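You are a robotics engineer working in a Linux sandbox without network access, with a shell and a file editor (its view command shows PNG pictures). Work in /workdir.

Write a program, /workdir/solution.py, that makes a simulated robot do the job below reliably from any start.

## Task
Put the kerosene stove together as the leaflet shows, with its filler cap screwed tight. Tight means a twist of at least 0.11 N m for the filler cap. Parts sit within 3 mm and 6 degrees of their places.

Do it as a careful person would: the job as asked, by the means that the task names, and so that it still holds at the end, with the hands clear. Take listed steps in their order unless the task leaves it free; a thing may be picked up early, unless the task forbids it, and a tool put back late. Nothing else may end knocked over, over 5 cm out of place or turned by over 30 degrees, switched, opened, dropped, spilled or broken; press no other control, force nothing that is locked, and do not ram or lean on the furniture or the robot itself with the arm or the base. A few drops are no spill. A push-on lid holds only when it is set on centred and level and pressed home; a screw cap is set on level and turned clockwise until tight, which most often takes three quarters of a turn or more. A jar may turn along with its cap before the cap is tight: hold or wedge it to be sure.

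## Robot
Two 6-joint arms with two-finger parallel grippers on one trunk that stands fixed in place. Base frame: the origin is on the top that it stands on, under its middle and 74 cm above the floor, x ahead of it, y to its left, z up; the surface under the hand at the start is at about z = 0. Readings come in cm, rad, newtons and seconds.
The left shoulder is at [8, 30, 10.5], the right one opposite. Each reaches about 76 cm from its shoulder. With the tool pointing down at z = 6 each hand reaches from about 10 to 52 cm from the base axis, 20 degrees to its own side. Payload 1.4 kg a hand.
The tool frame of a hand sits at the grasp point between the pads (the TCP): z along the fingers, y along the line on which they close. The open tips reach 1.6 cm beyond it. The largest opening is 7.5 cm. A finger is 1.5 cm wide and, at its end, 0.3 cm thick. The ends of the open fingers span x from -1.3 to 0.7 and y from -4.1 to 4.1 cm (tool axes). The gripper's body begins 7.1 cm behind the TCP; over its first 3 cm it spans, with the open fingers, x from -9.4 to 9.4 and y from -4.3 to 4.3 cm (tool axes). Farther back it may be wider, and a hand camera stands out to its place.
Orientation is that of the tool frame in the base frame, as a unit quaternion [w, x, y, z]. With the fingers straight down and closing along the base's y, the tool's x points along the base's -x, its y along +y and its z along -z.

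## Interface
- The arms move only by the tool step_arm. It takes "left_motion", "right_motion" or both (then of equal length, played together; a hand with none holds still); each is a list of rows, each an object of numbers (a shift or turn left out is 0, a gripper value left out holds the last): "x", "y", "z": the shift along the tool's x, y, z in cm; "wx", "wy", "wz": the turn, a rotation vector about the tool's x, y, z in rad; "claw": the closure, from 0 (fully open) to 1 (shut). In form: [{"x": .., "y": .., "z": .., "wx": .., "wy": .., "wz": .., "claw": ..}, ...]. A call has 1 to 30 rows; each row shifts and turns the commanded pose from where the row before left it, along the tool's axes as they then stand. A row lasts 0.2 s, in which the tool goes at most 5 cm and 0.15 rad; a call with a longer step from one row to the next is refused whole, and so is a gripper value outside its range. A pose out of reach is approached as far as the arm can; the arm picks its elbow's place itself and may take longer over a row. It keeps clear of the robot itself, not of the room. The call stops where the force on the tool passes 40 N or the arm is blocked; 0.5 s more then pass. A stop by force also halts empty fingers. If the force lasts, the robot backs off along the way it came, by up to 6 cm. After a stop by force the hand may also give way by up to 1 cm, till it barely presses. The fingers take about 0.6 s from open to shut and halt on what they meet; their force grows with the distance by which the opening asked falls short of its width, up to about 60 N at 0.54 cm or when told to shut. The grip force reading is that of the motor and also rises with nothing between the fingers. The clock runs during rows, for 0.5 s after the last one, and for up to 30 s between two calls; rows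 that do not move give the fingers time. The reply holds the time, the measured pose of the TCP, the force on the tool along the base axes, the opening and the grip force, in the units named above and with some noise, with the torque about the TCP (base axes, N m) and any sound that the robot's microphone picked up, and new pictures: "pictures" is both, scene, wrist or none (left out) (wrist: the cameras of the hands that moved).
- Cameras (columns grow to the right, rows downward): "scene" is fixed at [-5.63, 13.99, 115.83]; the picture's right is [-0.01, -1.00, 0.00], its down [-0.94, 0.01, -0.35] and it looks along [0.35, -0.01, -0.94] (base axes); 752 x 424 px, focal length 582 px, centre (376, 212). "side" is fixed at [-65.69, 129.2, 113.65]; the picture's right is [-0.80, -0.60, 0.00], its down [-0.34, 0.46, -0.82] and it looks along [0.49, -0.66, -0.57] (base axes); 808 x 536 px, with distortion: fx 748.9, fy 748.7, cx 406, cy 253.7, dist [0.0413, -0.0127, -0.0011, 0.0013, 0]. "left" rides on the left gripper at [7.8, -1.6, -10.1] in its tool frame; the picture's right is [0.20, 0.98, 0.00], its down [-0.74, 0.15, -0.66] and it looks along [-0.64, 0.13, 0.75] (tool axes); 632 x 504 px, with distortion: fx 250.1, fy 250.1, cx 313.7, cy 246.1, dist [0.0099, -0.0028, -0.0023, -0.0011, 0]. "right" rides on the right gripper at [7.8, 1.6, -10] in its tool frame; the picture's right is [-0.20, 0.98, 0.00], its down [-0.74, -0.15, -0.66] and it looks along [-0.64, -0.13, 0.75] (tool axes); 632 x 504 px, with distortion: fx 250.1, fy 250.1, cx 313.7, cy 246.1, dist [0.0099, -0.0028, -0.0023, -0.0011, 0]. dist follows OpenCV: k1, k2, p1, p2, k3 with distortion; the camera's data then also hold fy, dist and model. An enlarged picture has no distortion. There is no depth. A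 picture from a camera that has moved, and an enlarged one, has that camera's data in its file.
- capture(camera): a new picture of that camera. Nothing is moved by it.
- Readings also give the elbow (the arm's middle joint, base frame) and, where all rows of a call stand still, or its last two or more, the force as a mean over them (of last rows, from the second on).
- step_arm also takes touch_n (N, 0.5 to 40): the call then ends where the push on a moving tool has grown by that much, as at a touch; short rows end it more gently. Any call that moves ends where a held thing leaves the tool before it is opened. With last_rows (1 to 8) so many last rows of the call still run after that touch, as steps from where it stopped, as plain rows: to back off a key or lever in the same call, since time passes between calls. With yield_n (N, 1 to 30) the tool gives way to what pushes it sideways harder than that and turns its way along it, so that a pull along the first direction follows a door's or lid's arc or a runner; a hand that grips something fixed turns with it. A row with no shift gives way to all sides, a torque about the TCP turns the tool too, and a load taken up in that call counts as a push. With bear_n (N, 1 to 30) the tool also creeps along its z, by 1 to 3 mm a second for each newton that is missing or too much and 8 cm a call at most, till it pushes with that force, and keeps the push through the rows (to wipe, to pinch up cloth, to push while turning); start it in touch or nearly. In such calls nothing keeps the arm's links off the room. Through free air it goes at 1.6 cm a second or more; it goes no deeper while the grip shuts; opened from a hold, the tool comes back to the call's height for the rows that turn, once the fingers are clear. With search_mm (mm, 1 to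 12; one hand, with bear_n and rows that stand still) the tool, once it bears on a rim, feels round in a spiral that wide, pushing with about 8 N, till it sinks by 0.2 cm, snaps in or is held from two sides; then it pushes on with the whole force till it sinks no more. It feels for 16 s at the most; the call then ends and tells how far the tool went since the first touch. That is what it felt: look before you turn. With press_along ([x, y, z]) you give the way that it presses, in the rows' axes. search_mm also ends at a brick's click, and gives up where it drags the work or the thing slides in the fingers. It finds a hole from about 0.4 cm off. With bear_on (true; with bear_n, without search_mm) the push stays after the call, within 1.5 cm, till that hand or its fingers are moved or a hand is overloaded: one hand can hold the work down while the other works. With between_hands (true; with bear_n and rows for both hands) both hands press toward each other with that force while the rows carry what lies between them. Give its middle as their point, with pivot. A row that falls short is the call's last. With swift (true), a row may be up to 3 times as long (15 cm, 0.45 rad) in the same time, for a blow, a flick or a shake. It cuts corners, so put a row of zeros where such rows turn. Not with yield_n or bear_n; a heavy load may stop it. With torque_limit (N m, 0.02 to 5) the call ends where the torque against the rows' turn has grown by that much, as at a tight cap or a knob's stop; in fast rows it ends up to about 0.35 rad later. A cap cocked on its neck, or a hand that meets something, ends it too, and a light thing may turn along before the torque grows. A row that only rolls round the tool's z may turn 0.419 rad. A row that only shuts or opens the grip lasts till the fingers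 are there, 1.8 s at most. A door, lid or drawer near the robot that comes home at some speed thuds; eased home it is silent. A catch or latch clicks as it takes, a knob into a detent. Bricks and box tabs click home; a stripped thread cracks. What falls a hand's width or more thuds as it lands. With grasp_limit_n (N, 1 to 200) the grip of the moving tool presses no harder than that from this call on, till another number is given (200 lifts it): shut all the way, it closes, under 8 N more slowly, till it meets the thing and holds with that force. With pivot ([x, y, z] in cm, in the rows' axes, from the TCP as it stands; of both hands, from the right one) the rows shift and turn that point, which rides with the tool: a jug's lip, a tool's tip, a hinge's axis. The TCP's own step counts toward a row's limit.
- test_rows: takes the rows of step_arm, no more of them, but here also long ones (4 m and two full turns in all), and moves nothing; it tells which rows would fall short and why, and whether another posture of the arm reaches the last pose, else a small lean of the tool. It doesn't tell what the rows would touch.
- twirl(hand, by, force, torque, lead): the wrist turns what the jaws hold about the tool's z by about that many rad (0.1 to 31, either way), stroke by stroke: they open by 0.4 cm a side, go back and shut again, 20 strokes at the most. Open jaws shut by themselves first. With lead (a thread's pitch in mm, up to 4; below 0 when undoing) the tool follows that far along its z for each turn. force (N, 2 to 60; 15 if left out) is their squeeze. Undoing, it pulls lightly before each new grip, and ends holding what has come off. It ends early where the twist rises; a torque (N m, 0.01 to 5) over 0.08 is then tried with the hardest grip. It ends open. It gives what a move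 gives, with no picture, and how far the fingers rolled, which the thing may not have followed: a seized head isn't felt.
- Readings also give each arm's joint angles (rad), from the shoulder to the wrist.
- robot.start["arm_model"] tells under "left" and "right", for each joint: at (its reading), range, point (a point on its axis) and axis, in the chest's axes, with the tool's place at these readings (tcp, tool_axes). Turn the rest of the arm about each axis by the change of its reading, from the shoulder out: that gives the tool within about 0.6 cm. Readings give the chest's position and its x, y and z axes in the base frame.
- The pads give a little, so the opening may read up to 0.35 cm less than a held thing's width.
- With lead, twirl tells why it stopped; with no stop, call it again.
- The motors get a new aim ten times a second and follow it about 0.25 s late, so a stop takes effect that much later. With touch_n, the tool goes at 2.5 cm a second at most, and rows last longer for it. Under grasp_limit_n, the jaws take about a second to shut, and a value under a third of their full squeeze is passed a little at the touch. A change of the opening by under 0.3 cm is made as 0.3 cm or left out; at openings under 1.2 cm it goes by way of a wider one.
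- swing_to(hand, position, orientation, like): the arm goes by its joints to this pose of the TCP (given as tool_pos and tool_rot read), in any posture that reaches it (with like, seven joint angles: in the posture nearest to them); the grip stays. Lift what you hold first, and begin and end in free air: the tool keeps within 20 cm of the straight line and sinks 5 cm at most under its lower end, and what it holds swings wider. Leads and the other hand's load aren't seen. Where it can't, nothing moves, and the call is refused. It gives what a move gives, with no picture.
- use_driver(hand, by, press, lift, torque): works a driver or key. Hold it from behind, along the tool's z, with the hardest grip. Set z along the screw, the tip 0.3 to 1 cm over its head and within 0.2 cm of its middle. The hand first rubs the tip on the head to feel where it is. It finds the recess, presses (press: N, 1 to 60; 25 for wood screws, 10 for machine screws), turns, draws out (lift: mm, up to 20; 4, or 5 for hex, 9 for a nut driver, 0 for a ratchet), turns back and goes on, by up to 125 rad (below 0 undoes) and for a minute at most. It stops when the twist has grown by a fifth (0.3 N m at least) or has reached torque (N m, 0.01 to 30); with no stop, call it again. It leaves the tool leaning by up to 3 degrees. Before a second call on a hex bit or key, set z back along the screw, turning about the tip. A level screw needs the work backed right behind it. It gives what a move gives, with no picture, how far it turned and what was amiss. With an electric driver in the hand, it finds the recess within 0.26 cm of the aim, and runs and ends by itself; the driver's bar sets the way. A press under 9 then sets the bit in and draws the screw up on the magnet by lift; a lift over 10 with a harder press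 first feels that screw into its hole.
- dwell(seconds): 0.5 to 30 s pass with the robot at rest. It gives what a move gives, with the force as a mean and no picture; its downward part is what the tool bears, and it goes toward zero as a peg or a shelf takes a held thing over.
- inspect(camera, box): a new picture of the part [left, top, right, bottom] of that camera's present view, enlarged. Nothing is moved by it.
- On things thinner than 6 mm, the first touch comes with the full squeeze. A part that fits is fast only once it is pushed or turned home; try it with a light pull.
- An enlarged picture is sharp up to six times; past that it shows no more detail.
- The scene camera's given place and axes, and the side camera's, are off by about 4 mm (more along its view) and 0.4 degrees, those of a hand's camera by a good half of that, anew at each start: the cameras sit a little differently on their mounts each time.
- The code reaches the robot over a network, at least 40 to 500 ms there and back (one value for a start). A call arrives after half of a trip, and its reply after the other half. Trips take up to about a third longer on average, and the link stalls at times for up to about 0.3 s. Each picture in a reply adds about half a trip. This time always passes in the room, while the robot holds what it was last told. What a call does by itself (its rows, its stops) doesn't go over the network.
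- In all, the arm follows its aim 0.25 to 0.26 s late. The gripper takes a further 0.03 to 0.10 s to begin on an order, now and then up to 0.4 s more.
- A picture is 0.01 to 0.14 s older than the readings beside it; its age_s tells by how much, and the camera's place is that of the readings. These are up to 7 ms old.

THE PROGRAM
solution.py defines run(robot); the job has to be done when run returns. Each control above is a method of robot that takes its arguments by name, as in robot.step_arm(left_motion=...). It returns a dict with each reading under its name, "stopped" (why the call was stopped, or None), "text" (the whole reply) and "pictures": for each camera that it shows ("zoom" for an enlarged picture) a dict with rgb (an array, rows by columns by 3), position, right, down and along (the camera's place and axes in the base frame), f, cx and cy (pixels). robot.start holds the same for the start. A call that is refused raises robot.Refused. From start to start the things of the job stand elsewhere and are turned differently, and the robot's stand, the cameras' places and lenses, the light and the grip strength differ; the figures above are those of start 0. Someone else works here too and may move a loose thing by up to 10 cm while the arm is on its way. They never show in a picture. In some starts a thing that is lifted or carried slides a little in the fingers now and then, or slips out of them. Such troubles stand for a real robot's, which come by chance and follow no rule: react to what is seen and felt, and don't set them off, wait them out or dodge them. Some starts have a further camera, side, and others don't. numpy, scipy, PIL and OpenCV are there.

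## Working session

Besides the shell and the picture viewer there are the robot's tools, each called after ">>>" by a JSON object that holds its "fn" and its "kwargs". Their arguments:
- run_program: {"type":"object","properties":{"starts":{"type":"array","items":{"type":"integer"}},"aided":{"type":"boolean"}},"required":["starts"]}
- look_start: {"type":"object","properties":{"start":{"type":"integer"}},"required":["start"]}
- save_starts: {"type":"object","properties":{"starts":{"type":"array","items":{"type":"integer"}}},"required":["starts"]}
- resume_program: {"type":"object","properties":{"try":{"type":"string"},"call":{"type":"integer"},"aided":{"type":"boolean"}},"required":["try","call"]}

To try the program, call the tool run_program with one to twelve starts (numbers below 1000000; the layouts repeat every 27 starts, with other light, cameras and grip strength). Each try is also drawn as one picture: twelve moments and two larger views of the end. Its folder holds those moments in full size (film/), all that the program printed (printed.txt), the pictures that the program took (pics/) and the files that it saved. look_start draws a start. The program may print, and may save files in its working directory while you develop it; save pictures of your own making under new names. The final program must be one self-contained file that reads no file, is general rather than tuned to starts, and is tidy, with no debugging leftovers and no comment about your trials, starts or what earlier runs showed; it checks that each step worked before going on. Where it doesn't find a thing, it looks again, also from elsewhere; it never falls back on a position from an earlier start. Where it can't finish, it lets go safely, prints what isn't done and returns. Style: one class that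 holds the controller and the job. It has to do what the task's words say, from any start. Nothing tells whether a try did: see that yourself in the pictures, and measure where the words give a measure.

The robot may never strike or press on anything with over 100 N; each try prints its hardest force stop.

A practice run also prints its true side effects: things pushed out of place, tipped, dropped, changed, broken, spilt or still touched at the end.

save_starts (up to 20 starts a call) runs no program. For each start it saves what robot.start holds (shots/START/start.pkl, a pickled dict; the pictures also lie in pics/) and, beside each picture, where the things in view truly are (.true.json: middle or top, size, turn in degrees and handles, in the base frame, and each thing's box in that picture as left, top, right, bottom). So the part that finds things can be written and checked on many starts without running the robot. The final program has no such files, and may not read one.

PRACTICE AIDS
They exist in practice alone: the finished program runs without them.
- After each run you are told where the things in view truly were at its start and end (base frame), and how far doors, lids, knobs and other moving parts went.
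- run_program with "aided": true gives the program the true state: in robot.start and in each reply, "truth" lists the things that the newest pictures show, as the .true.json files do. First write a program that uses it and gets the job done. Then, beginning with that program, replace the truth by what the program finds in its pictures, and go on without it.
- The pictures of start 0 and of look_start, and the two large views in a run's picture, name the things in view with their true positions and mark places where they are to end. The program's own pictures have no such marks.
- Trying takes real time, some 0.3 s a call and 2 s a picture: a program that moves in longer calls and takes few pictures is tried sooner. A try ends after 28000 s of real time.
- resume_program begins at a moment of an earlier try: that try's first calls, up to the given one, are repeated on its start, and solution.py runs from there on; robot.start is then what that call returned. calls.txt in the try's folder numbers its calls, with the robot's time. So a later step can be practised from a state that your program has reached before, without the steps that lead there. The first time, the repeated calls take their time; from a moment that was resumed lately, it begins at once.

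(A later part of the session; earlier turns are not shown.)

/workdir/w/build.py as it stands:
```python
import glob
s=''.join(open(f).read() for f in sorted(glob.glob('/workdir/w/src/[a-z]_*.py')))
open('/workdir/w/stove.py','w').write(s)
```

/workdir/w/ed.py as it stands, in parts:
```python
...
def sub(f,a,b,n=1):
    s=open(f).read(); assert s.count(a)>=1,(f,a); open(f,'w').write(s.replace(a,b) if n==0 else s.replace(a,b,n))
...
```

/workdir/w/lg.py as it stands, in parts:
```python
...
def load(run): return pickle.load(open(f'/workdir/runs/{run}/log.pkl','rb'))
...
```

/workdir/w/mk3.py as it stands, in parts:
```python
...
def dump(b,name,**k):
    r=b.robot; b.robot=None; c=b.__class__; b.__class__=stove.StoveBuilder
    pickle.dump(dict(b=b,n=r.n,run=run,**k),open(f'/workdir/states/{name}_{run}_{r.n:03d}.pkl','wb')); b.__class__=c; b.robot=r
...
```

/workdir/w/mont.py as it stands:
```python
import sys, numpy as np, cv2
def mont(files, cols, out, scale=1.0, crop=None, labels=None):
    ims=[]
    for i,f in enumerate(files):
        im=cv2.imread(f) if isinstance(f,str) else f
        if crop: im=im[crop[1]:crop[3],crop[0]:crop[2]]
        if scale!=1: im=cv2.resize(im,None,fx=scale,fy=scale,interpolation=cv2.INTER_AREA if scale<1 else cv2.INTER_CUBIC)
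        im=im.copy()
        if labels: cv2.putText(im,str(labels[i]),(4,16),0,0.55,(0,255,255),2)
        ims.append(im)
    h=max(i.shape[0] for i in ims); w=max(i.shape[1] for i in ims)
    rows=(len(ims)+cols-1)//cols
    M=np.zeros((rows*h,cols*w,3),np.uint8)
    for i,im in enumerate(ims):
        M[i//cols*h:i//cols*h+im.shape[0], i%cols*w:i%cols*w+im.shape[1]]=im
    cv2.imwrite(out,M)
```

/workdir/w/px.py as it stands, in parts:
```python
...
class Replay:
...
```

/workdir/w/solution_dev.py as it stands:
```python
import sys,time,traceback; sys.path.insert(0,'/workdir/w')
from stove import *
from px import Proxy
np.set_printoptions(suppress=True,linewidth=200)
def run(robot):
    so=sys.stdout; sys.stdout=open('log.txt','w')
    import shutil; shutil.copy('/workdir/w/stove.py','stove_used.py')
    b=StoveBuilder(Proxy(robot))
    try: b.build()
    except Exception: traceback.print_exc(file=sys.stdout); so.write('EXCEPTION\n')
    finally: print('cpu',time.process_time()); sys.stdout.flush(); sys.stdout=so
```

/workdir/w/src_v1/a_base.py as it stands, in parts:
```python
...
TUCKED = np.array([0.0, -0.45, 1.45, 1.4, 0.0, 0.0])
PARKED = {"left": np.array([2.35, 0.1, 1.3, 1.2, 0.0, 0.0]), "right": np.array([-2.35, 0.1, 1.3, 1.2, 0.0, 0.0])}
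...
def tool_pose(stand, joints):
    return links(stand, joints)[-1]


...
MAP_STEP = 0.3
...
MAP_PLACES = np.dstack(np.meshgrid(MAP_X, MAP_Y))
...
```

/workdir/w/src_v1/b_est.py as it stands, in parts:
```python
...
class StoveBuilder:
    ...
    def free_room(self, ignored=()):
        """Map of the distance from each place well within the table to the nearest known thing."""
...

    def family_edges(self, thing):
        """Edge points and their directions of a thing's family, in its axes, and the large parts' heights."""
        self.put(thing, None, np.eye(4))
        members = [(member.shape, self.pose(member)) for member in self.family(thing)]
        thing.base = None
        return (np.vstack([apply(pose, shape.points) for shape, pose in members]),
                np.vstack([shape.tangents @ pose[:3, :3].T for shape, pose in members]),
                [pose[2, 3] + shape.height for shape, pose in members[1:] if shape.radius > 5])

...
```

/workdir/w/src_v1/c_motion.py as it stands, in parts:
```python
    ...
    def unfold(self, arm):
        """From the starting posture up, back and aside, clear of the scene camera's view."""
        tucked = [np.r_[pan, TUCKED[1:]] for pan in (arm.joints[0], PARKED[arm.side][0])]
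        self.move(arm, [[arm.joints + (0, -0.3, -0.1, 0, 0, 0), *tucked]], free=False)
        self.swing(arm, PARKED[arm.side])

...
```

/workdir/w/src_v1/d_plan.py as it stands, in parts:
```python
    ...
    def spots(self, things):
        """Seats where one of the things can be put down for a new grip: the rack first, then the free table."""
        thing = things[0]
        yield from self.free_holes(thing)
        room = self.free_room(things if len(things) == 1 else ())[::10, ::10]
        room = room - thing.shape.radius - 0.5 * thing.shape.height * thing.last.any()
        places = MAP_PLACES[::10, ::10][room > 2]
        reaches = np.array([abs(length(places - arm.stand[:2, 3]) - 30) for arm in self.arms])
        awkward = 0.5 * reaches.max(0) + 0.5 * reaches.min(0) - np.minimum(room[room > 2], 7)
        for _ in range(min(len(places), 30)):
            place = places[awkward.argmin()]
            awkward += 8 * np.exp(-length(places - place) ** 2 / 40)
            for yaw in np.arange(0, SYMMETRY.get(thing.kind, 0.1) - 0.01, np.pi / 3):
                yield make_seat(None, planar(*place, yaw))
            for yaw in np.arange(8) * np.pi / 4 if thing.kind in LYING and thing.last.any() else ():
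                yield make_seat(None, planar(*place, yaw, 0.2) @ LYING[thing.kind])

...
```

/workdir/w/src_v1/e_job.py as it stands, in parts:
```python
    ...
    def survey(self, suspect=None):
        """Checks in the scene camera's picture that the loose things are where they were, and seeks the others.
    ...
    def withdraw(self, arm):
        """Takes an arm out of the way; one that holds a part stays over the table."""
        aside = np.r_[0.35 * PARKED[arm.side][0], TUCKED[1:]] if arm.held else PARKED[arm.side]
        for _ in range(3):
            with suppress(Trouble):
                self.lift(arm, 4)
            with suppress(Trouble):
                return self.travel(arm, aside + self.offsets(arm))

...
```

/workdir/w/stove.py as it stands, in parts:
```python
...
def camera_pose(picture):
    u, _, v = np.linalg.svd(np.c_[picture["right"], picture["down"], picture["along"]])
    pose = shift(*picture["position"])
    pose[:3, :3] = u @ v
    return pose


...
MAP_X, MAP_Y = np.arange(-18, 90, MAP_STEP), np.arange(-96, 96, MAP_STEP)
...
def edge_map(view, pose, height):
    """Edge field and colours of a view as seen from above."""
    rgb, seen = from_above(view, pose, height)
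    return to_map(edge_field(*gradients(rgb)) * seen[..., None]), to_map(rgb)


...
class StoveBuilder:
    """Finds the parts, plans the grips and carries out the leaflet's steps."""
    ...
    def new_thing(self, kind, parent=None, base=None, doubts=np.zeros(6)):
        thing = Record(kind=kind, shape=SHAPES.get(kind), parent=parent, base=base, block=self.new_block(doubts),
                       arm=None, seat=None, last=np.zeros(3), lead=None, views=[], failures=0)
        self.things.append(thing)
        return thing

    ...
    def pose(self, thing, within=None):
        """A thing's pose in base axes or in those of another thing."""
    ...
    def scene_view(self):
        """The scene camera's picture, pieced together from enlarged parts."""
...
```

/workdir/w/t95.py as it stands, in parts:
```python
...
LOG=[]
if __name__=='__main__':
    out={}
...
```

```bash
cd /workdir/w; grep -n "def scene_view" -A42 src/b_est.py; sed -n 680,712p src/a_base.py; sed -n 764,770p src/a_base.py; sed -n 95,150p src/b_est.py; ls /workdir/runs | tr '\n' ' '; ls /workdir/shots | tr '\n' ' '; grep -n "^PARKED\|^TUCKED" src/*.py
```

```text
393:    def scene_view(self):
394-        """The scene camera's picture, pieced together from enlarged parts."""
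395-        picture = self.robot.capture(camera="scene")["pictures"]["scene"]
396-        height, width = picture["rgb"].shape[:2]
397-        view = make_view(picture, self.scene)
398-        view.rgb, view.blocked = np.zeros((3 * height, 3 * width, 3), np.uint8), np.zeros((3 * height, 3 * width), bool)
399-        view.focal, view.centre, view.dist = 3 * view.focal, 3 * view.centre + 1, None
400-        for column, row in product(range(3), repeat=2):
401-            left, top = int(column * 0.33 * width), int(row * 0.33 * height)
402-            box = [left, top, left + int(0.34 * width), top + int(0.34 * height)]
403-            tile = make_view(self.robot.inspect(camera="scene", box=box)["pictures"]["zoom"], self.scene)
404-            scale = view.focal / tile.focal
405-            cv2.warpAffine(tile.rgb, np.c_[np.diag(scale), view.centre - scale * tile.centre], view.rgb.shape[1::-1],
406-                           view.rgb, cv2.INTER_LINEAR, cv2.BORDER_TRANSPARENT)
407-        return view
408-
409-    def learn_table(self, view):
410-        """Notes the colour and extent of the table, and where the leaflet stands."""
411-        rgb = edge_map(view, self.pose(view.camera), 0)[1].astype(np.float32) + 4
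412-        middle = rgb[np.ix_(abs(MAP_Y) < 40, abs(MAP_X - 30) < 25)].reshape(-1, 3)
413-        tint = np.log(cv2.blur(rgb, (3, 3)) / np.median(middle[middle[:, 0] > middle[:, 1]], 0))
414-        wooden = (tint.max(-1) - tint.min(-1) < 0.28) & (tint.mean(-1) > -1)
415-        wooden = cv2.morphologyEx(wooden.astype(np.uint8), cv2.MORPH_OPEN, np.ones((7, 7), np.uint8))
416-        left, top, width, height, _ = max(cv2.connectedComponentsWithStats(wooden)[2][1:], key=lambda patch: patch[-1])
417-        self.table = np.zeros_like(wooden)
418-        self.table[top:top + height, left:left + width] = 1
419-        self.find_leaflet(view, np.clip(tint[..., 2], 0, 0.7) * (tint[..., 0] > -0.25) * self.table)
420-
421-    def find_leaflet(self, view, paper):
422-        """The leaflet's foot is a straight border between paper and wood, with wood at both ends."""
423-        coarse = cv2.resize(paper, None, fx=0.5, fy=0.5, interpolation=cv2.INTER_AREA)
424-        found = []
425-        for yaw in np.radians(np.arange(-90, 90, 3)):
426-            kernel = np.zeros((113, 113), np.float32)
427-            for weight, x0, x1, y0, y1 in ((3, 0.3, 2.5, -20.7, 20.7), (-2, -2.5, -0.3, -20.7, 20.7),
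428-                                           (-1, 0, 2, 21.5, 25), (-1, 0, 2, -25, -21.5)):
429-                corners = apply(turn(2, yaw), [(x0, y0, 0), (x1, y0, 0), (x1, y1, 0), (x0, y1, 0)])
430-                spots = corners[:, :2] / MAP_STEP / 2 + 56
431-                strip = cv2.fillConvexPoly(np.zeros_like(kernel), np.round(spots * 8).astype(np.int32), 1, shift=3)
432-                kernel += weight * strip / strip.sum()
433-            merit = cv2.filter2D(coarse, -1, kernel, borderType=cv2.BORDER_CONSTANT)
434-            row, column = np.unravel_index(merit.argmax(), merit.shape)
435-            found.append((merit.max(), planar(MAP_X[2 * column], MAP_Y[2 * row], yaw)))
                              (yellow - 0.1) / 0.15 * (red > -0.4)]), 0, 1)


MAP_STEP = 0.3
MAP_X, MAP_Y = np.arange(-18, 90, MAP_STEP), np.arange(-96, 96, MAP_STEP)
MAP_PLACES = np.dstack(np.meshgrid(MAP_X, MAP_Y))


def from_above(view, pose, height):
    """A view's picture as a map of the level at this height, at twice the maps' resolution."""
    x, y = np.meshgrid(*(np.linspace(axis[0] - MAP_STEP / 4, axis[-1] + MAP_STEP / 4, len(axis) // 4)
                         for axis in (MAP_X, MAP_Y)))
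    size = 2 * len(MAP_X), 2 * len(MAP_Y)
    points = apply(inverse(pose), np.dstack([x, y, np.full_like(x, height)]))
    well_seen = (points[..., 2] > 0.5 * length(points[..., :2])) & (pose[2, 3] > 0.35 * length(points))
    pixels = np.where(well_seen[..., None], project(view, points), -1e5)
    grid = np.dstack(np.meshgrid(*(np.linspace(0, coarse - 1, fine) for coarse, fine in zip(x.shape[::-1], size))))
    pixels = pick_pixels(pixels.astype(np.float32), grid)
    seen = cv2.erode(pick_pixels(np.uint8(~view.blocked), pixels), np.ones((7, 7), np.uint8))
    return pick_pixels(view.rgb, pixels), seen


def to_map(image):
    return cv2.resize(image, (len(MAP_X), len(MAP_Y)), interpolation=cv2.INTER_AREA)


def edge_map(view, pose, height):
    """Edge field and colours of a view as seen from above."""
    rgb, seen = from_above(view, pose, height)
    return to_map(edge_field(*gradients(rgb)) * seen[..., None]), to_map(rgb)


def level_merit(field, points, tangents, yaw):

def paint(mask, points, value):
    """Fills the hull of points of the table in a map."""
    spots = np.round((points[:, :2] - (MAP_X[0], MAP_Y[0])) / MAP_STEP).astype(np.int32)
    cv2.fillConvexPoly(mask, cv2.convexHull(spots), value)

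def make_seat(parent, place, mouth=0.0, floor=0.0):
    """A place for a part in the axes of a parent; onward is the cost of getting on from a stop on the way."""
    return Record(parent=parent, pose=place @ shift(z=floor), depth=mouth - floor, onward=0.0)


class Trouble(Exception):
    """A step that did not work; the suspect is a thing that may not be where it is thought to be."""

    def __init__(self, message, suspect=None):
        super().__init__(message)
        self.suspect = suspect


class Stopped(Trouble):
    """A move that the robot ended early."""


class NoWay(Trouble):
    """A move for which no plan is found."""


def missing(thing):
    return Trouble(f"the {thing.kind} is not where it was", thing)


class StoveBuilder:
    """Finds the parts, plans the grips and carries out the leaflet's steps."""

    def __init__(self, robot):
        self.robot = robot
        self.reply = robot.start
        self.state, self.spread = np.zeros(0), np.zeros((0, 0))
        self.things = []
        self.table = None
        self.random = np.random.default_rng(0)
        self.scene = self.new_thing("camera", None, camera_pose(robot.start["pictures"]["scene"]),
                                    (0.007, 0.007, 0.007, 0.4, 0.4, 0.9))
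        self.trunk = self.new_thing("trunk", None, np.eye(4), np.zeros(6))
        self.arms = [self.new_arm(side) for side in SHOULDER]
        self.leaflet, self.tank, self.plate, self.drum, self.wide, self.narrow, self.spreader, self.cap = (
            self.new_thing(kind) for kind in
            ("leaflet", "tank", "plate", "drum", "wide sleeve", "narrow sleeve", "spreader", "cap"))
        self.wick_rack, self.leg_rack = self.new_thing("wick rack"), self.new_thing("leg rack")
        self.wicks = [self.new_thing("wick tube", self.wick_rack, shift(*at, RACK_FLOOR),
                                     (0.02, 0.02, 0, 0.04, 0.04, 0.02)) for at in WICK_RACK_HOLES]
        self.legs = [self.new_thing("leg", self.leg_rack, shift(*at, RACK_FLOOR),
                                    (0.015, 0.015, 0, 0.04, 0.04, 0.02)) for at in LEG_RACK_HOLES]
        self.supports = [self.new_thing("support") for _ in SLOTS]
        self.wall = self.new_thing("wall", self.leaflet, np.eye(4))
        self.loose = [thing for thing in self.things if thing.kind in SOUGHT or thing.kind in LYING]
        self.steps = self.leaflet_steps()

    # ------------------------------------------------------------ what is where

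    def new_block(self, doubts):
003_start22 004_start22 005_start25 006_start15 006_start25 007_start10 008_start0 008_start10 008_start12 008_start19 008_start2 008_start20 008_start21 008_start23 008_start6 009_start12 009_start21 010_start0 010_start1 010_start11 010_start13 010_start14 010_start15 010_start3 010_start4 010_start5 010_start7 010_start8 010_start9 011_start11 011_start3 011_start5 012_start11 012_start16 012_start17 012_start18 012_start22 012_start24 012_start3 012_start5 013_start0 013_start22 013_start3 013_start5 014_start0 014_start1 014_start13 014_start14 014_start16 014_start2 014_start26 014_start3 014_start4 014_start5 014_start6 014_start7 015_start14 016_start2 017_start13 017_start16 017_start2 017_start26 017_start27 017_start28 017_start30 017_start34 017_start47 017_start5 017_start52 017_start6 018_start11 018_start18 018_start22 018_start24 018_start25 018_start3 018_start4 018_start9 019_start11 019_start18 019_start22 019_start24 019_start25 019_start3 019_start4 019_start9 020_start0 020_start10 020_start13 020_start14 020_start16 020_start17 020_start2 020_start20 020_start21 020_start23 020_start5 020_start7 021_start17 022_start2 023_start7 024_start54 024_start55 024_start56 024_start57 024_start58 024_start59 024_start60 024_start61 024_start62 024_start63 024_start64 024_start65 025_start66 025_start67 025_start68 025_start69 025_start70 025_start71 025_start72 025_start80 025_start81 025_start88 025_start89 025_start91 026_start73 026_start74 026_start75 026_start76 026_start77 026_start78 026_start79 026_start82 026_start83 026_start95 026_start96 026_start97 027_start78 028_start83 029_start100 029_start101 029_start102 029_start103 029_start104 029_start105 029_start106 029_start107 029_start108 029_start109 029_start110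 029_start111 0 1 10 11 12 13 14 15 16 17 18 19 2 20 21 22 23 24 25 26 27 28 29 3 30 31 32 33 34 35 36 37 38 39 4 5 6 7 8 9 src/a_base.py:113:TUCKED = np.array([0.0, -0.45, 1.45, 1.4, 0.0, 0.0])
src/a_base.py:114:PARKED = {"left": np.array([2.35, 0.1, 1.3, 1.2, 0.0, 0.0]), "right": np.array([-2.35, 0.1, 1.3, 1.2, 0.0, 0.0])}
```

```bash
cd /workdir/w; cat px.py; cat ed.py; cat dr.py; cat t23.py | head -90
```

```text
"""Logging proxy and replay robot."""
import pickle,time,os,glob,numpy as np,cv2,json
def strip(r):
    r=dict(r); r.pop('text',None) if not r.get('stopped') and 'keep' not in r else None
    r['pictures']={c:{k:v for k,v in p.items() if k!='rgb'} for c,p in (r.get('pictures') or {}).items()}
    return r
class Proxy:
    def __init__(s,robot):
        s._r=robot; s.start=robot.start; s.Refused=robot.Refused; s.n=0; s.f=open('calls.pkl','wb'); s._put('start',{},robot.start)
    def _put(s,name,k,r):
        q=strip(r)
        q['text']=r.get('text')
        odd=[l for l in (r.get('text') or '').split('\n') if not l.startswith(('t:','left_','right_','chest','left joints allow','right joints allow','stops so far')) and l.strip()]
        if odd and name not in('start','capture','inspect'): print(f'[{s.n}] TEXT',name,' | '.join(odd)[:400])
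        pickle.dump((name,k,q),s.f); s.f.flush()
    def __getattr__(s,name):
        def f(**k):
            try: r=getattr(s._r,name)(**k)
            except s.Refused as e:
                open('refused.txt','a').write(f'{s.n} {name}\n'); print(f'[{s.n}] TEXT REFUSED',name,str(e)[:200]); raise
            s.n+=1; s._put(name,k,r); return r
        return f
def calls(run):
    f=open(f'/workdir/runs/{run}/calls.pkl','rb'); L=[]
    while True:
        try: L.append(pickle.load(f))
        except EOFError: return L
_N={}
def picfile(run,n,c):
    if run not in _N:
        nums=sorted({int(os.path.basename(f).split('_')[0]) for f in glob.glob(f'/workdir/runs/{run}/pics/*.png')})
        _N[run]=dict(zip([i for i,x in enumerate(calls(run)) if x[2]['pictures']],nums))
    return f'/workdir/runs/{run}/pics/{_N[run][n]:03d}_{c}.png'
def fill(run,n,r):
    r=dict(r); r['pictures']={c:dict(p,rgb=cv2.imread(picfile(run,n,c))[...,::-1].copy()) for c,p in r['pictures'].items()}
    return r
class End(BaseException): pass
class Replay:
    class Refused(Exception): pass
    def __init__(s,run,stop=None):
        s.run=run; s.L=calls(run); s.n=0; s.start=fill(run,0,s.L[0][2]); s.stop=stop
    def __getattr__(s,name):
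        def f(**k):
            if name=='swing_to' and s.n+1<len(s.L) and s.L[s.n+1][0]!=name: raise s.Refused('replayed')
            s.n+=1
            if s.n>=len(s.L) or s.n==s.stop or s.L[s.n][0]!=name: raise End(s.n,name)
            return fill(s.run,s.n,s.L[s.n][2])
        return f
A,B,C,D,E=[f'/workdir/w/src/{n}.py' for n in('a_base','b_est','c_motion','d_plan','e_job')]
def sub(f,a,b,n=1):
    s=open(f).read(); assert s.count(a)>=1,(f,a); open(f,'w').write(s.replace(a,b) if n==0 else s.replace(a,b,n))
def between(f,a,b,new):
    s=open(f).read(); i=s.index(a); j=s.index(b,i) if b else len(s); open(f,'w').write(s[:i]+new+s[j:])
import re,sys
for s in sys.argv[2:]:
    out='## '+s+' '; seek=0; dips=0; prev=None
    for l in open(f'/workdir/runs/{sys.argv[1]}_start{s}/log.txt'):
        m=re.match(r'\[(\d+)\]',l); n=m and m[1]; w=l.split(); t=None
        if 'SEEK' in l: seek+=1
        if ' dip ' in l: dips+=1
        if '=====' in l:
            m=re.search(r'===== (\w+).* (l|r)\w+ ([\d.]+) tilt ([-\d.]+)',l); t=f" {m[1][:4]}:{m[2]}{float(m[3]):.0f}/{m[4]}"+('>' if 'RELAY' in l else '')
        elif 'DROP' in l: t=f' DROP{n}'
        elif 'seated' in l: t=f' ok{dips if dips>1 else ""}'+('' if 'True' in l else '?')+';'; dips=0
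        elif 'TROUBLE' in l or 'Error' in l or 'Stopped' in l or 'Not in place' in l:
            if 'left the tool' in l and 'DROP' in prev: continue
            t=f' [{n} '+re.sub(r'\[\d+\]|stopped in row \d+ \(\w+ hand\): |; the commanded.*|TEXT step_arm|TROUBLE |the ','',l.strip())[:38].strip()+']'
        if t and re.sub(r'\d','',t)!=re.sub(r'\d','',prev or ''): out+=(f' s{seek}' if seek else '')+t; seek=0; prev=t
    print(out[:1300])
from sim import *
from t21 import load_layout
for s in map(int,sys.argv[1:]):
    b=load_layout(s); b.robot=F=Fake(b,pickle.load(open(f'../shots/{s}/start.pkl','rb'))); b.reply=F.r()
    for a in b.arms: a.command=a.joints.copy(); a.way=a.joints[None]; a.calibrated=False
    b.see=lambda *a,**k: True; b.see_fingers=lambda *a: None; b.survey=lambda: None; b.has_gone=lambda *a: False; b.see_around=lambda *a: [1]; b.unfold=lambda a: None
    tk=b.take
    def take(job): F.width=job.grip.width; tk(job)
    b.take=take; b.note=lambda *a: print(*a) if a[0] in('=====','stroke','TROUBLE','UNDONE') else None
    b.build()
```

```bash
cd /workdir/w; cat > tb1.py <<'E'
import sys,glob,json,os,numpy as np,cv2
from stove import *
def pic(f):
    p=json.load(open(f[:-4]+'.json')); p['rgb']=cv2.imread(f)[...,::-1].copy(); return p
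class R:
    def __init__(s,run):
        fs=sorted(glob.glob(f'/workdir/runs/{run}/pics/*.png')); i=[k for k,f in enumerate(fs) if f.endswith('scene.png') and '/000_' not in f][0]
        s.fs=fs[i:i+10]
    def capture(s,**k): return {'pictures':{'scene':pic(s.fs.pop(0))}}
    def inspect(s,**k): return {'pictures':{'zoom':pic(s.fs.pop(0))}}
def first_view(run):
    b=StoveBuilder.__new__(StoveBuilder); b.robot=R(run); b.state,b.spread,b.things=np.zeros(0),np.zeros((0,0)),[]
    b.scene=b.new_thing('camera',None,camera_pose(pic(b.robot.fs[0])),np.zeros(6))
    return b,b.scene_view()
def one(run):
    b,view=first_view(run)
    return edge_map(view,b.pose(view.camera),0)[1]
if __name__=='__main__':
    from multiprocessing import Pool
    import pickle
    runs=[r for r in sorted(os.listdir('/workdir/runs')) if r[:3] in('024','025','026','029','020','019') or r in('017_start27','017_start28','017_start30','017_start34','017_start47','017_start52')]
    with Pool(4) as p: maps=p.map(one,runs)
    pickle.dump(dict(zip(runs,maps)),open('/tmp/maps.pkl','wb')); print(len(maps),maps[0].shape)
E
python3 build.py; time python3 tb1.py
cat > tb2.py <<'E'
import pickle,numpy as np,cv2,sys
from stove import *
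M=pickle.load(open('/tmp/maps.pkl','rb')); tiles=[]
for run,m in sorted(M.items(),key=lambda kv:int(kv[0].split('start')[1])%27):
    rgb=m.astype(np.float32)+4
    middle = rgb[np.ix_(abs(MAP_Y) < 40, abs(MAP_X - 30) < 25)].reshape(-1, 3)
    tint = np.log(cv2.blur(rgb, (3, 3)) / np.median(middle[middle[:, 0] > middle[:, 1]], 0))
    wooden = (tint.max(-1) - tint.min(-1) < 0.28) & (tint.mean(-1) > -1)
    wooden = cv2.morphologyEx(wooden.astype(np.uint8), cv2.MORPH_OPEN, np.ones((7, 7), np.uint8))
    c=max(cv2.findContours(wooden,cv2.RETR_EXTERNAL,cv2.CHAIN_APPROX_SIMPLE)[0],key=cv2.contourArea)
    im=np.ascontiguousarray(m[...,::-1]).astype(np.uint8)
    x,y,w,h=cv2.boundingRect(c); cv2.rectangle(im,(x,y),(x+w,y+h),(0,0,255),2)
    cv2.drawContours(im,[cv2.convexHull(c)],-1,(255,0,0),3)
    im=cv2.resize(im.transpose(1,0,2)[::-1,::-1],(240,135),interpolation=cv2.INTER_AREA)
    cv2.putText(im,run.split('start')[1],(2,12),0,0.45,(0,255,255)); tiles.append(im)
while len(tiles)%8: tiles.append(tiles[0]*0)
cv2.imwrite('/tmp/tb.png',np.vstack([np.hstack(tiles[i:i+8]) for i in range(0,len(tiles),8)]))
E
python3 tb2.py
```

```text
multiprocessing.pool.RemoteTraceback: 
"""
Traceback (most recent call last):
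  File "/workdir/w/tb1.py", line 16, in one
    b,view=first_view(run)
           ~~~~~~~~~~^^^^^
  File "/workdir/w/tb1.py", line 12, in first_view
    b=StoveBuilder.__new__(StoveBuilder); b.robot=R(run); b.state,b.spread,b.things=np.zeros(0),np.zeros((0,0)),[]
                                                  ~^^^^^
  File "/workdir/w/tb1.py", line 7, in __init__
    fs=sorted(glob.glob(f'/workdir/runs/{run}/pics/*.png')); i=[k for k,f in enumerate(fs) if f.endswith('scene.png') and '/000_' not in f][0]
                                                               ~~~~~~~~~~~~~~~~~~~~~~~~~~~~~~~~~~~~~~~~~~~~~~~~~~~~~~~~~~~~~~~~~~~~~~~~~~~~^^^
IndexError: list index out of range
"""

The above exception was the direct cause of the following exception:

Traceback (most recent call last):
  File "/workdir/w/tb1.py", line 22, in <module>
    with Pool(4) as p: maps=p.map(one,runs)
                            ~~~~~^^^^^^^^^^
IndexError: list index out of range

real	0m14.638s
user	0m24.239s
sys	0m1.967s
Traceback (most recent call last):
  File "/workdir/w/tb2.py", line 3, in <module>
    M=pickle.load(open('/tmp/maps.pkl','rb')); tiles=[]
                  ~~~~^^^^^^^^^^^^^^^^^^^^^^
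FileNotFoundError: [Errno 2] No such file or directory: '/tmp/maps.pkl'
```

View /tmp/tb.png

```text
The path /tmp/tb.png does not exist. Please provide a valid path.
```

```bash
cd /workdir/w; df -h /workdir /tmp | cat; sed -i "s/^    with Pool(4) as p/    runs=[r for r in runs if len(glob.glob(f'\/workdir\/runs\/{r}\/pics\/*scene.png'))>1]\n    with Pool(4) as p/" tb1.py; python3 tb1.py && python3 tb2.py
```

```text
Filesystem      Size  Used Avail Use% Mounted on
/dev/vda        252G   17G   65G  21% /
/dev/vda        252G   17G   65G  21% /
68 (640, 360, 3)
```

View /tmp/tb.png

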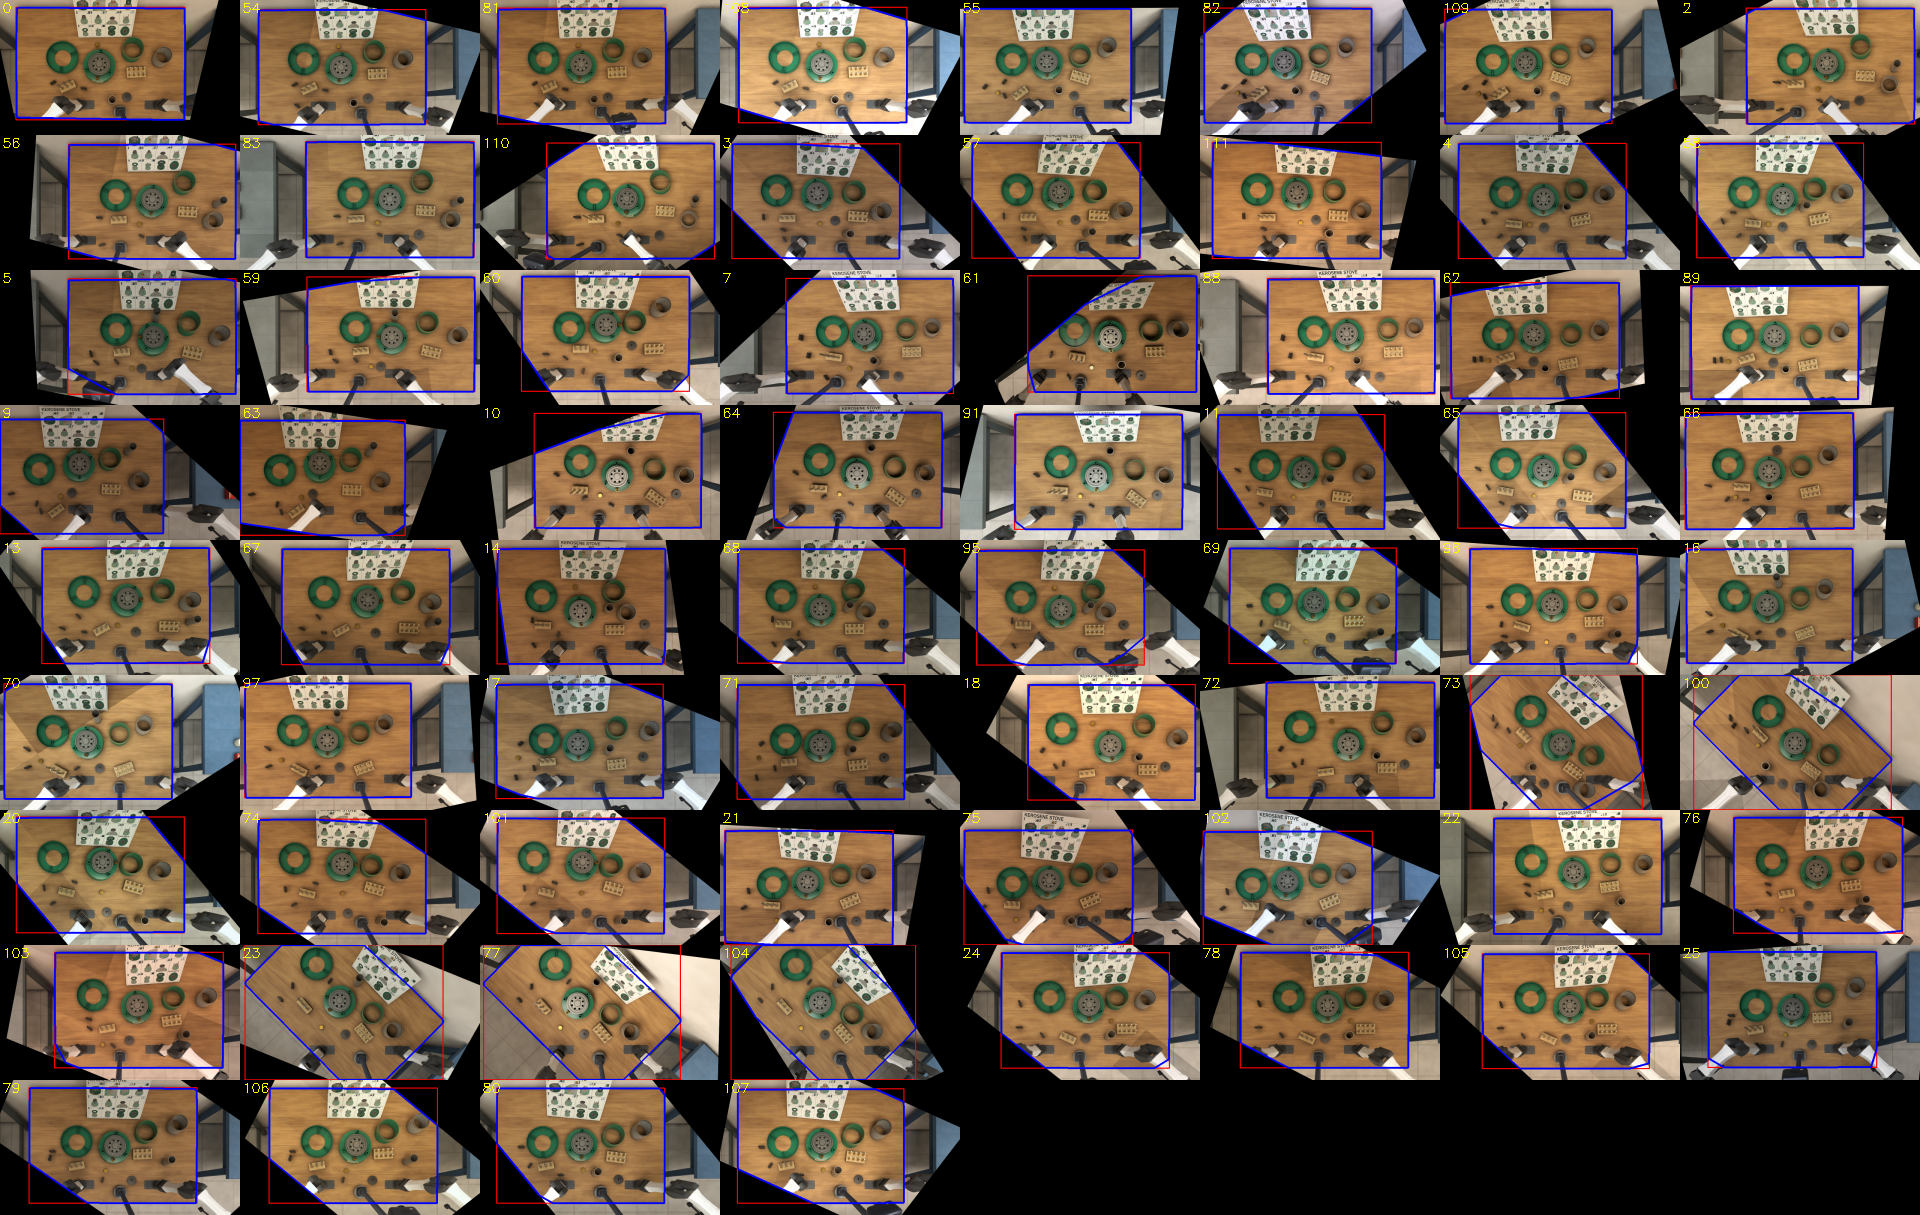

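```bash
cd /workdir/w; python3 - <<'E'
from ed import *
sub(B,'''        self.table = None
''','''        self.table = self.table_outline = None
''')
sub(B,'''        """Notes the colour and extent of the table, and where the leaflet stands."""''',
 '''        """Notes how far the table may extend, the outline of what is seen of it, and where the leaflet stands."""''')
sub(B,'''        left, top, width, height, _ = max(cv2.connectedComponentsWithStats(wooden)[2][1:], key=lambda patch: patch[-1])
        self.table = np.zeros_like(wooden)
        self.table[top:top + height, left:left + width] = 1
''','''        border = max(cv2.findContours(wooden, cv2.RETR_EXTERNAL, cv2.CHAIN_APPROX_SIMPLE)[0], key=cv2.contourArea)
        self.table = cv2.rectangle(np.zeros_like(wooden), cv2.boundingRect(border), 1, cv2.FILLED)
        self.table_outline = np.float32(cv2.convexHull(border) * MAP_STEP + MAP_PLACES[0, 0])
''')
sub(B,'''    def family_edges(self, thing):''','''    def inset(self, places):
        """How far places lie within the table, as far as it has been seen."""
        return np.array([cv2.pointPolygonTest(self.table_outline, place[:2].tolist(), True) for place in places])

    def family_edges(self, thing):''')
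sub(D,'''        room = self.free_room(things if len(things) == 1 else ())[::10, ::10]
        room = room - thing.shape.radius - 0.5 * thing.shape.height * thing.last.any()
        places = MAP_PLACES[::10, ::10][room > 2]
''','''        places = MAP_PLACES[::10, ::10].reshape(-1, 2)
        room = self.free_room(things if len(things) == 1 else ())[::10, ::10].ravel()
        room = np.minimum(room, self.inset(places) - 3)
        room -= thing.shape.radius + 0.5 * thing.shape.height * thing.last.any()
        places = places[room > 2]
''')
sub(E,'''        aside = np.r_[0.35 * PARKED[arm.side][0], TUCKED[1:]] if arm.held else PARKED[arm.side]
''','''        aside = PARKED[arm.side]
        if arm.held:
            postures = np.array([np.r_[share * aside[0], TUCKED[1:]] for share in (0.35, 0.25, 0.15, 0.05)])
            aside = postures[np.minimum(self.inset(tool_pose(arm.stand, postures)[:, :3, 3]), 12).argmax()]
''')
E
python3 build.py; cat sim.py | head -70; grep -n "def load_layout" -A32 t21.py; cat smoke.py
```

```text
"""A stand-in robot for dry runs: ideal joints, blank pictures."""
from dbg import *
class Fake:
    class Refused(Exception): pass
    def __init__(s,b,start):
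        s.b=b; s.start=start; s.T={h:tool_pose(shift(*SHOULDER[h]),PARKED[h]) for h in PARKED}; s.w={h:7.5 for h in PARKED}; s.t=0; s.width=1
    def r(s):
        out={'t':s.t,'stopped':None,'text':''}
        for h in s.T:
            q=solve_joints(shift(*SHOULDER[h]),s.T[h]); g=-1 if h=='left' else 1
            out[h+'_joint angles']=[g*q[0],q[1],0,q[2],q[3],g*q[4]+np.pi/2,g*q[5]]; out[h+'_grip_width']=s.w[h]; out[h+'_force']=[0,0,0]; out[h+'_finger_force']=0; out[h+'_wrist_torque']=[0,0,0]
        return out
    def step_arm(s,**k):
        for h in s.T:
            rows=k.get(h+'_motion',[]); assert len(rows)<=30
            if 'torque_limit' in k and rows:
                s.n=getattr(s,'n',0)+1
                if s.n>2: return dict(s.r(),stopped='the torque grew')
            for r in rows:
                st=np.array([r.get(x,0) for x in ('wx','wy','wz','x','y','z')],float); assert length(st[:3])<=.15 and length(st[3:])<=5
                s.T[h]=s.T[h]@to_pose(st); s.t+=.2
                if 'claw' in r: s.w[h]=7.5*(1-r['claw']) if r['claw']<1 else s.width
        s.t+=.8; return s.r()
    def swing_to(s,hand,position,orientation,like=None):
        s.T[hand]=read_tool({hand+'_tool_pos':position,hand+'_tool_rot':orientation},hand); return s.r()
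    def twirl(s,**k): return s.r()
    def capture(s,camera): return {'pictures':{camera:s.start['pictures'][camera]}}
    def inspect(s,camera,box): return {'pictures':{'zoom':s.start['pictures'][camera]}}
2:def load_layout(s):
3-    b=pickle.load(open(f'/workdir/w/lay/{s}.pkl','rb'))
4-    for a in b.arms: a.joints=PARKED[a.side].copy(); a.body.shape=arm_shape(a.stand,a.joints)
5-    for t in b.things: t.lead=None; t.views=[]
6-    b.steps=b.leaflet_steps()
7-    return b
8-def parked(b,x): x.joints=PARKED[x.side].copy(); x.body.shape=arm_shape(x.stand,x.joints)
9-if __name__=='__main__':
10-  for s in map(int,sys.argv[1:]):
11-    b=load_layout(s); t0=time.time(); out=[]; tr=0
12-    for things,seats in b.steps:
13-        things=list(things); seats=list(seats); o=things[0].kind[:4]+':'; n=0
14-        while things:
15-            n+=1
16-            try:
17-                if n>12: raise Trouble('loop')
18-                p=b.plan(things,seats)
19-                o+=' %s%.0f(%.1f)%s'%(p.arm.side[0],p.cost,p.grip.tilt,'' if p.seat in seats else '>' if p.seat.parent is None else '>R')+('s' if abs(p.skew-np.eye(4)).max()>.01 else ''); a=p.arm; t1=time.time()
20-                for x in b.arms:
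21-                    if x is not a: parked(b,x)
22-                try:
23-                    P=b.pose(p.thing); q=b.posture(a,shift(z=b.rise(p.thing,P,p.grip))@P@p.hold@p.skew); b.route(a,q,p.grip.opening)
24-                    a.joints=b.posture(a,shift(z=b.free_height(p.thing,P)+.3)@P@p.hold@p.skew); a.joints=a.joints-(b.true_joints(a)-a.joints)
25-                    b.put(p.thing,a.hand,inverse(p.hold)); a.held=p.thing
26-                    T=b.pose(p.seat.parent)@p.target
27-                    b.route(a,raised(b.pose(a.foot),b.posture(a,shift(z=p.seat.depth+1.5)@T@p.hold),max(0,b.free_height(p.thing,T)-p.seat.depth-1.5)),p.grip.width)
28-                except Trouble as e: o+='NOWAY'+('h' if a.held else 'e')
29-                T=b.pose(p.seat.parent)@p.target; a.held=None; a.joints=b.posture(a,shift(z=b.rise(p.thing,T,p.grip))@T@p.hold); tr+=time.time()-t1
30-            except Trouble:
31-                p=Record(thing=things[0],seat=seats[0],target=seats[0].pose); o+=' NONE'
32-            b.put(p.thing,p.seat.parent,p.target)
33-            if p.seat in seats: things.remove(p.thing); seats.remove(p.seat)
34-        out.append(o)
"""smoke test: survey on a recorded run, then seek each kind that can lie"""
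from dbg import *
import io,contextlib
b=StoveBuilder(Replay(sys.argv[1] if len(sys.argv)>1 else '018_start3'))
for a in b.arms: b.unfold(a)
v=b.scene_view(); b.scene_view=lambda: v
with contextlib.redirect_stdout(io.StringIO()): b.survey()
print(all(map(b.known,b.things)))
for t in (b.wicks[0],b.legs[0],b.narrow,b.supports[0]):
    b.lose(t); t0=time.time(); print(t.kind,b.find(v,t),time.time()-t0)
with contextlib.redirect_stdout(io.StringIO()): b.survey(b.drum)
from sim import Fake
t=b.legs[0]
for _ in range(3): print(b.find(v,t),t.parent and t.parent.kind); 
F=b.robot=Fake(b,pickle.load(open('../shots/3/start.pkl','rb'))); b.reply=F.r()
b.see=lambda *a,**k: True; b.has_gone=lambda *a: False; b.see_around=lambda *a: [1]
b.note=lambda *a: print(*a) if a[0] in('=====','TROUBLE','WATCH') else None
b.lose(t); fr=b.find_rod; sr=b.see_rod; n=[0]
def find_rod(v,t):
    fr(v,t); n[0]+=1
    if n[0]%2: return False
    b.put(t,None,getattr(t,'was',planar(22,56,1.)@LYING['leg']),FALLEN); return True
def see_rod(v,t): p=b.pose(t); sr(v,t); b.put(t,None,p,FALLEN); return True
b.find_rod=find_rod; b.see_rod=see_rod; tk=b.take
def take(job): F.width=job.grip.width; tk(job); job.thing.was=job.target
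b.take=take; b.complete([t],b.steps[6][1]); print('ok',t.seat is not None)
```

```bash
cd /workdir/w; cat > tb3.py <<'E'
from dbg import *
import io,contextlib
for run in sys.argv[1:]:
    b=StoveBuilder(Replay(run))
    for a in b.arms: b.unfold(a)
    v=b.scene_view(); b.scene_view=lambda: v
    with contextlib.redirect_stdout(io.StringIO()): b.survey()
    print(run,all(map(b.known,b.things)),b.table.sum())
    for t in (b.supports[0],b.drum,b.plate,b.narrow):
        t0=time.time(); P=np.array([s.pose[:3,3] for s in b.spots([t])]).reshape(-1,3); print('  ',t.kind,len(P),len(P) and b.inset(P).min().round(1),round(time.time()-t0,2))
    for a in b.arms:
        postures = np.array([np.r_[share * PARKED[a.side][0], TUCKED[1:]] for share in (0.35, 0.25, 0.15, 0.05)])
        print('  ',a.side,b.inset(tool_pose(a.stand, postures)[:, :3, 3]).round(1),tool_pose(a.stand, postures)[0, :3, 3].round(0))
E
python3 tb3.py 026_start73 026_start77 026_start82 024_start61 024_start63; python3 smoke.py 019_start3 2>&1 | tail -5
```

```text
026_start73 True 165240
   support 90 8.8 0.01
   drum 30 13.0 0.01
   plate 60 17.6 0.01
   narrow sleeve 30 8.8 0.01
   left [ 5.9 10.7 15.4 19.6] [20. 45. 32.]
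   right [19.  21.8 24.5 27. ] [ 20. -45.  32.]
026_start77 True 189000
   support 90 7.7 0.01
   drum 30 13.4 0.01
   plate 14 17.7 0.0
   narrow sleeve 30 9.0 0.01
   left [ 7.  11.9 16.5 20.7] [20. 45. 32.]
   right [ 8.3 13.2 17.9 22.1] [ 20. -45.  32.]
026_start82 True 136782
   support 90 8.1 0.01
   drum 30 14.4 0.01
   plate 60 17.8 0.01
   narrow sleeve 30 8.1 0.01
   left [28.6 31.8 34.  35.1] [20. 45. 32.]
   right [-3.9 -0.2  4.2  9. ] [ 20. -45.  32.]
024_start61 False 139810
   support 90 7.8 0.01
   drum 30 13.8 0.01
   plate 16 18.6 0.0
   narrow sleeve 30 8.5 0.01
   left [-3.9 -0.4  1.5  3.7] [20. 45. 32.]
   right [28.  31.2 33.4 34.5] [ 20. -45.  32.]
024_start63 True 135387
   support 90 7.8 0.01
   drum 30 14.1 0.01
   plate 60 17.7 0.01
   narrow sleeve 30 7.8 0.01
   left [32.1 35.8 38.6 40.4] [20. 45. 32.]
   right [-9.2 -5.4 -1.   3.7] [ 20. -45.  32.]
[]   rod leg [79.76 83.54  5.21] [-0.82  0.53 -0.19] [0.19 0.19 0.19 0.19]
False None
===== leg left 3.4512892767613175 tilt 1.35 w 1.4 t 10.0 
WATCH [ -7.673 -19.238  15.428]
ok True
```

```bash
cd /workdir/w; python3 - <<'E'
from ed import *
sub(E,"for share in (0.35, 0.25, 0.15, 0.05)])","for share in np.linspace(0.35, -0.15, 6)])")
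sub(E,"[:, :3, 3]), 12).argmax()]","[:, :3, 3]), 10).argmax()]")
E
python3 build.py; cp solution_dev.py ../solution.py
```

```text
(no output)
```

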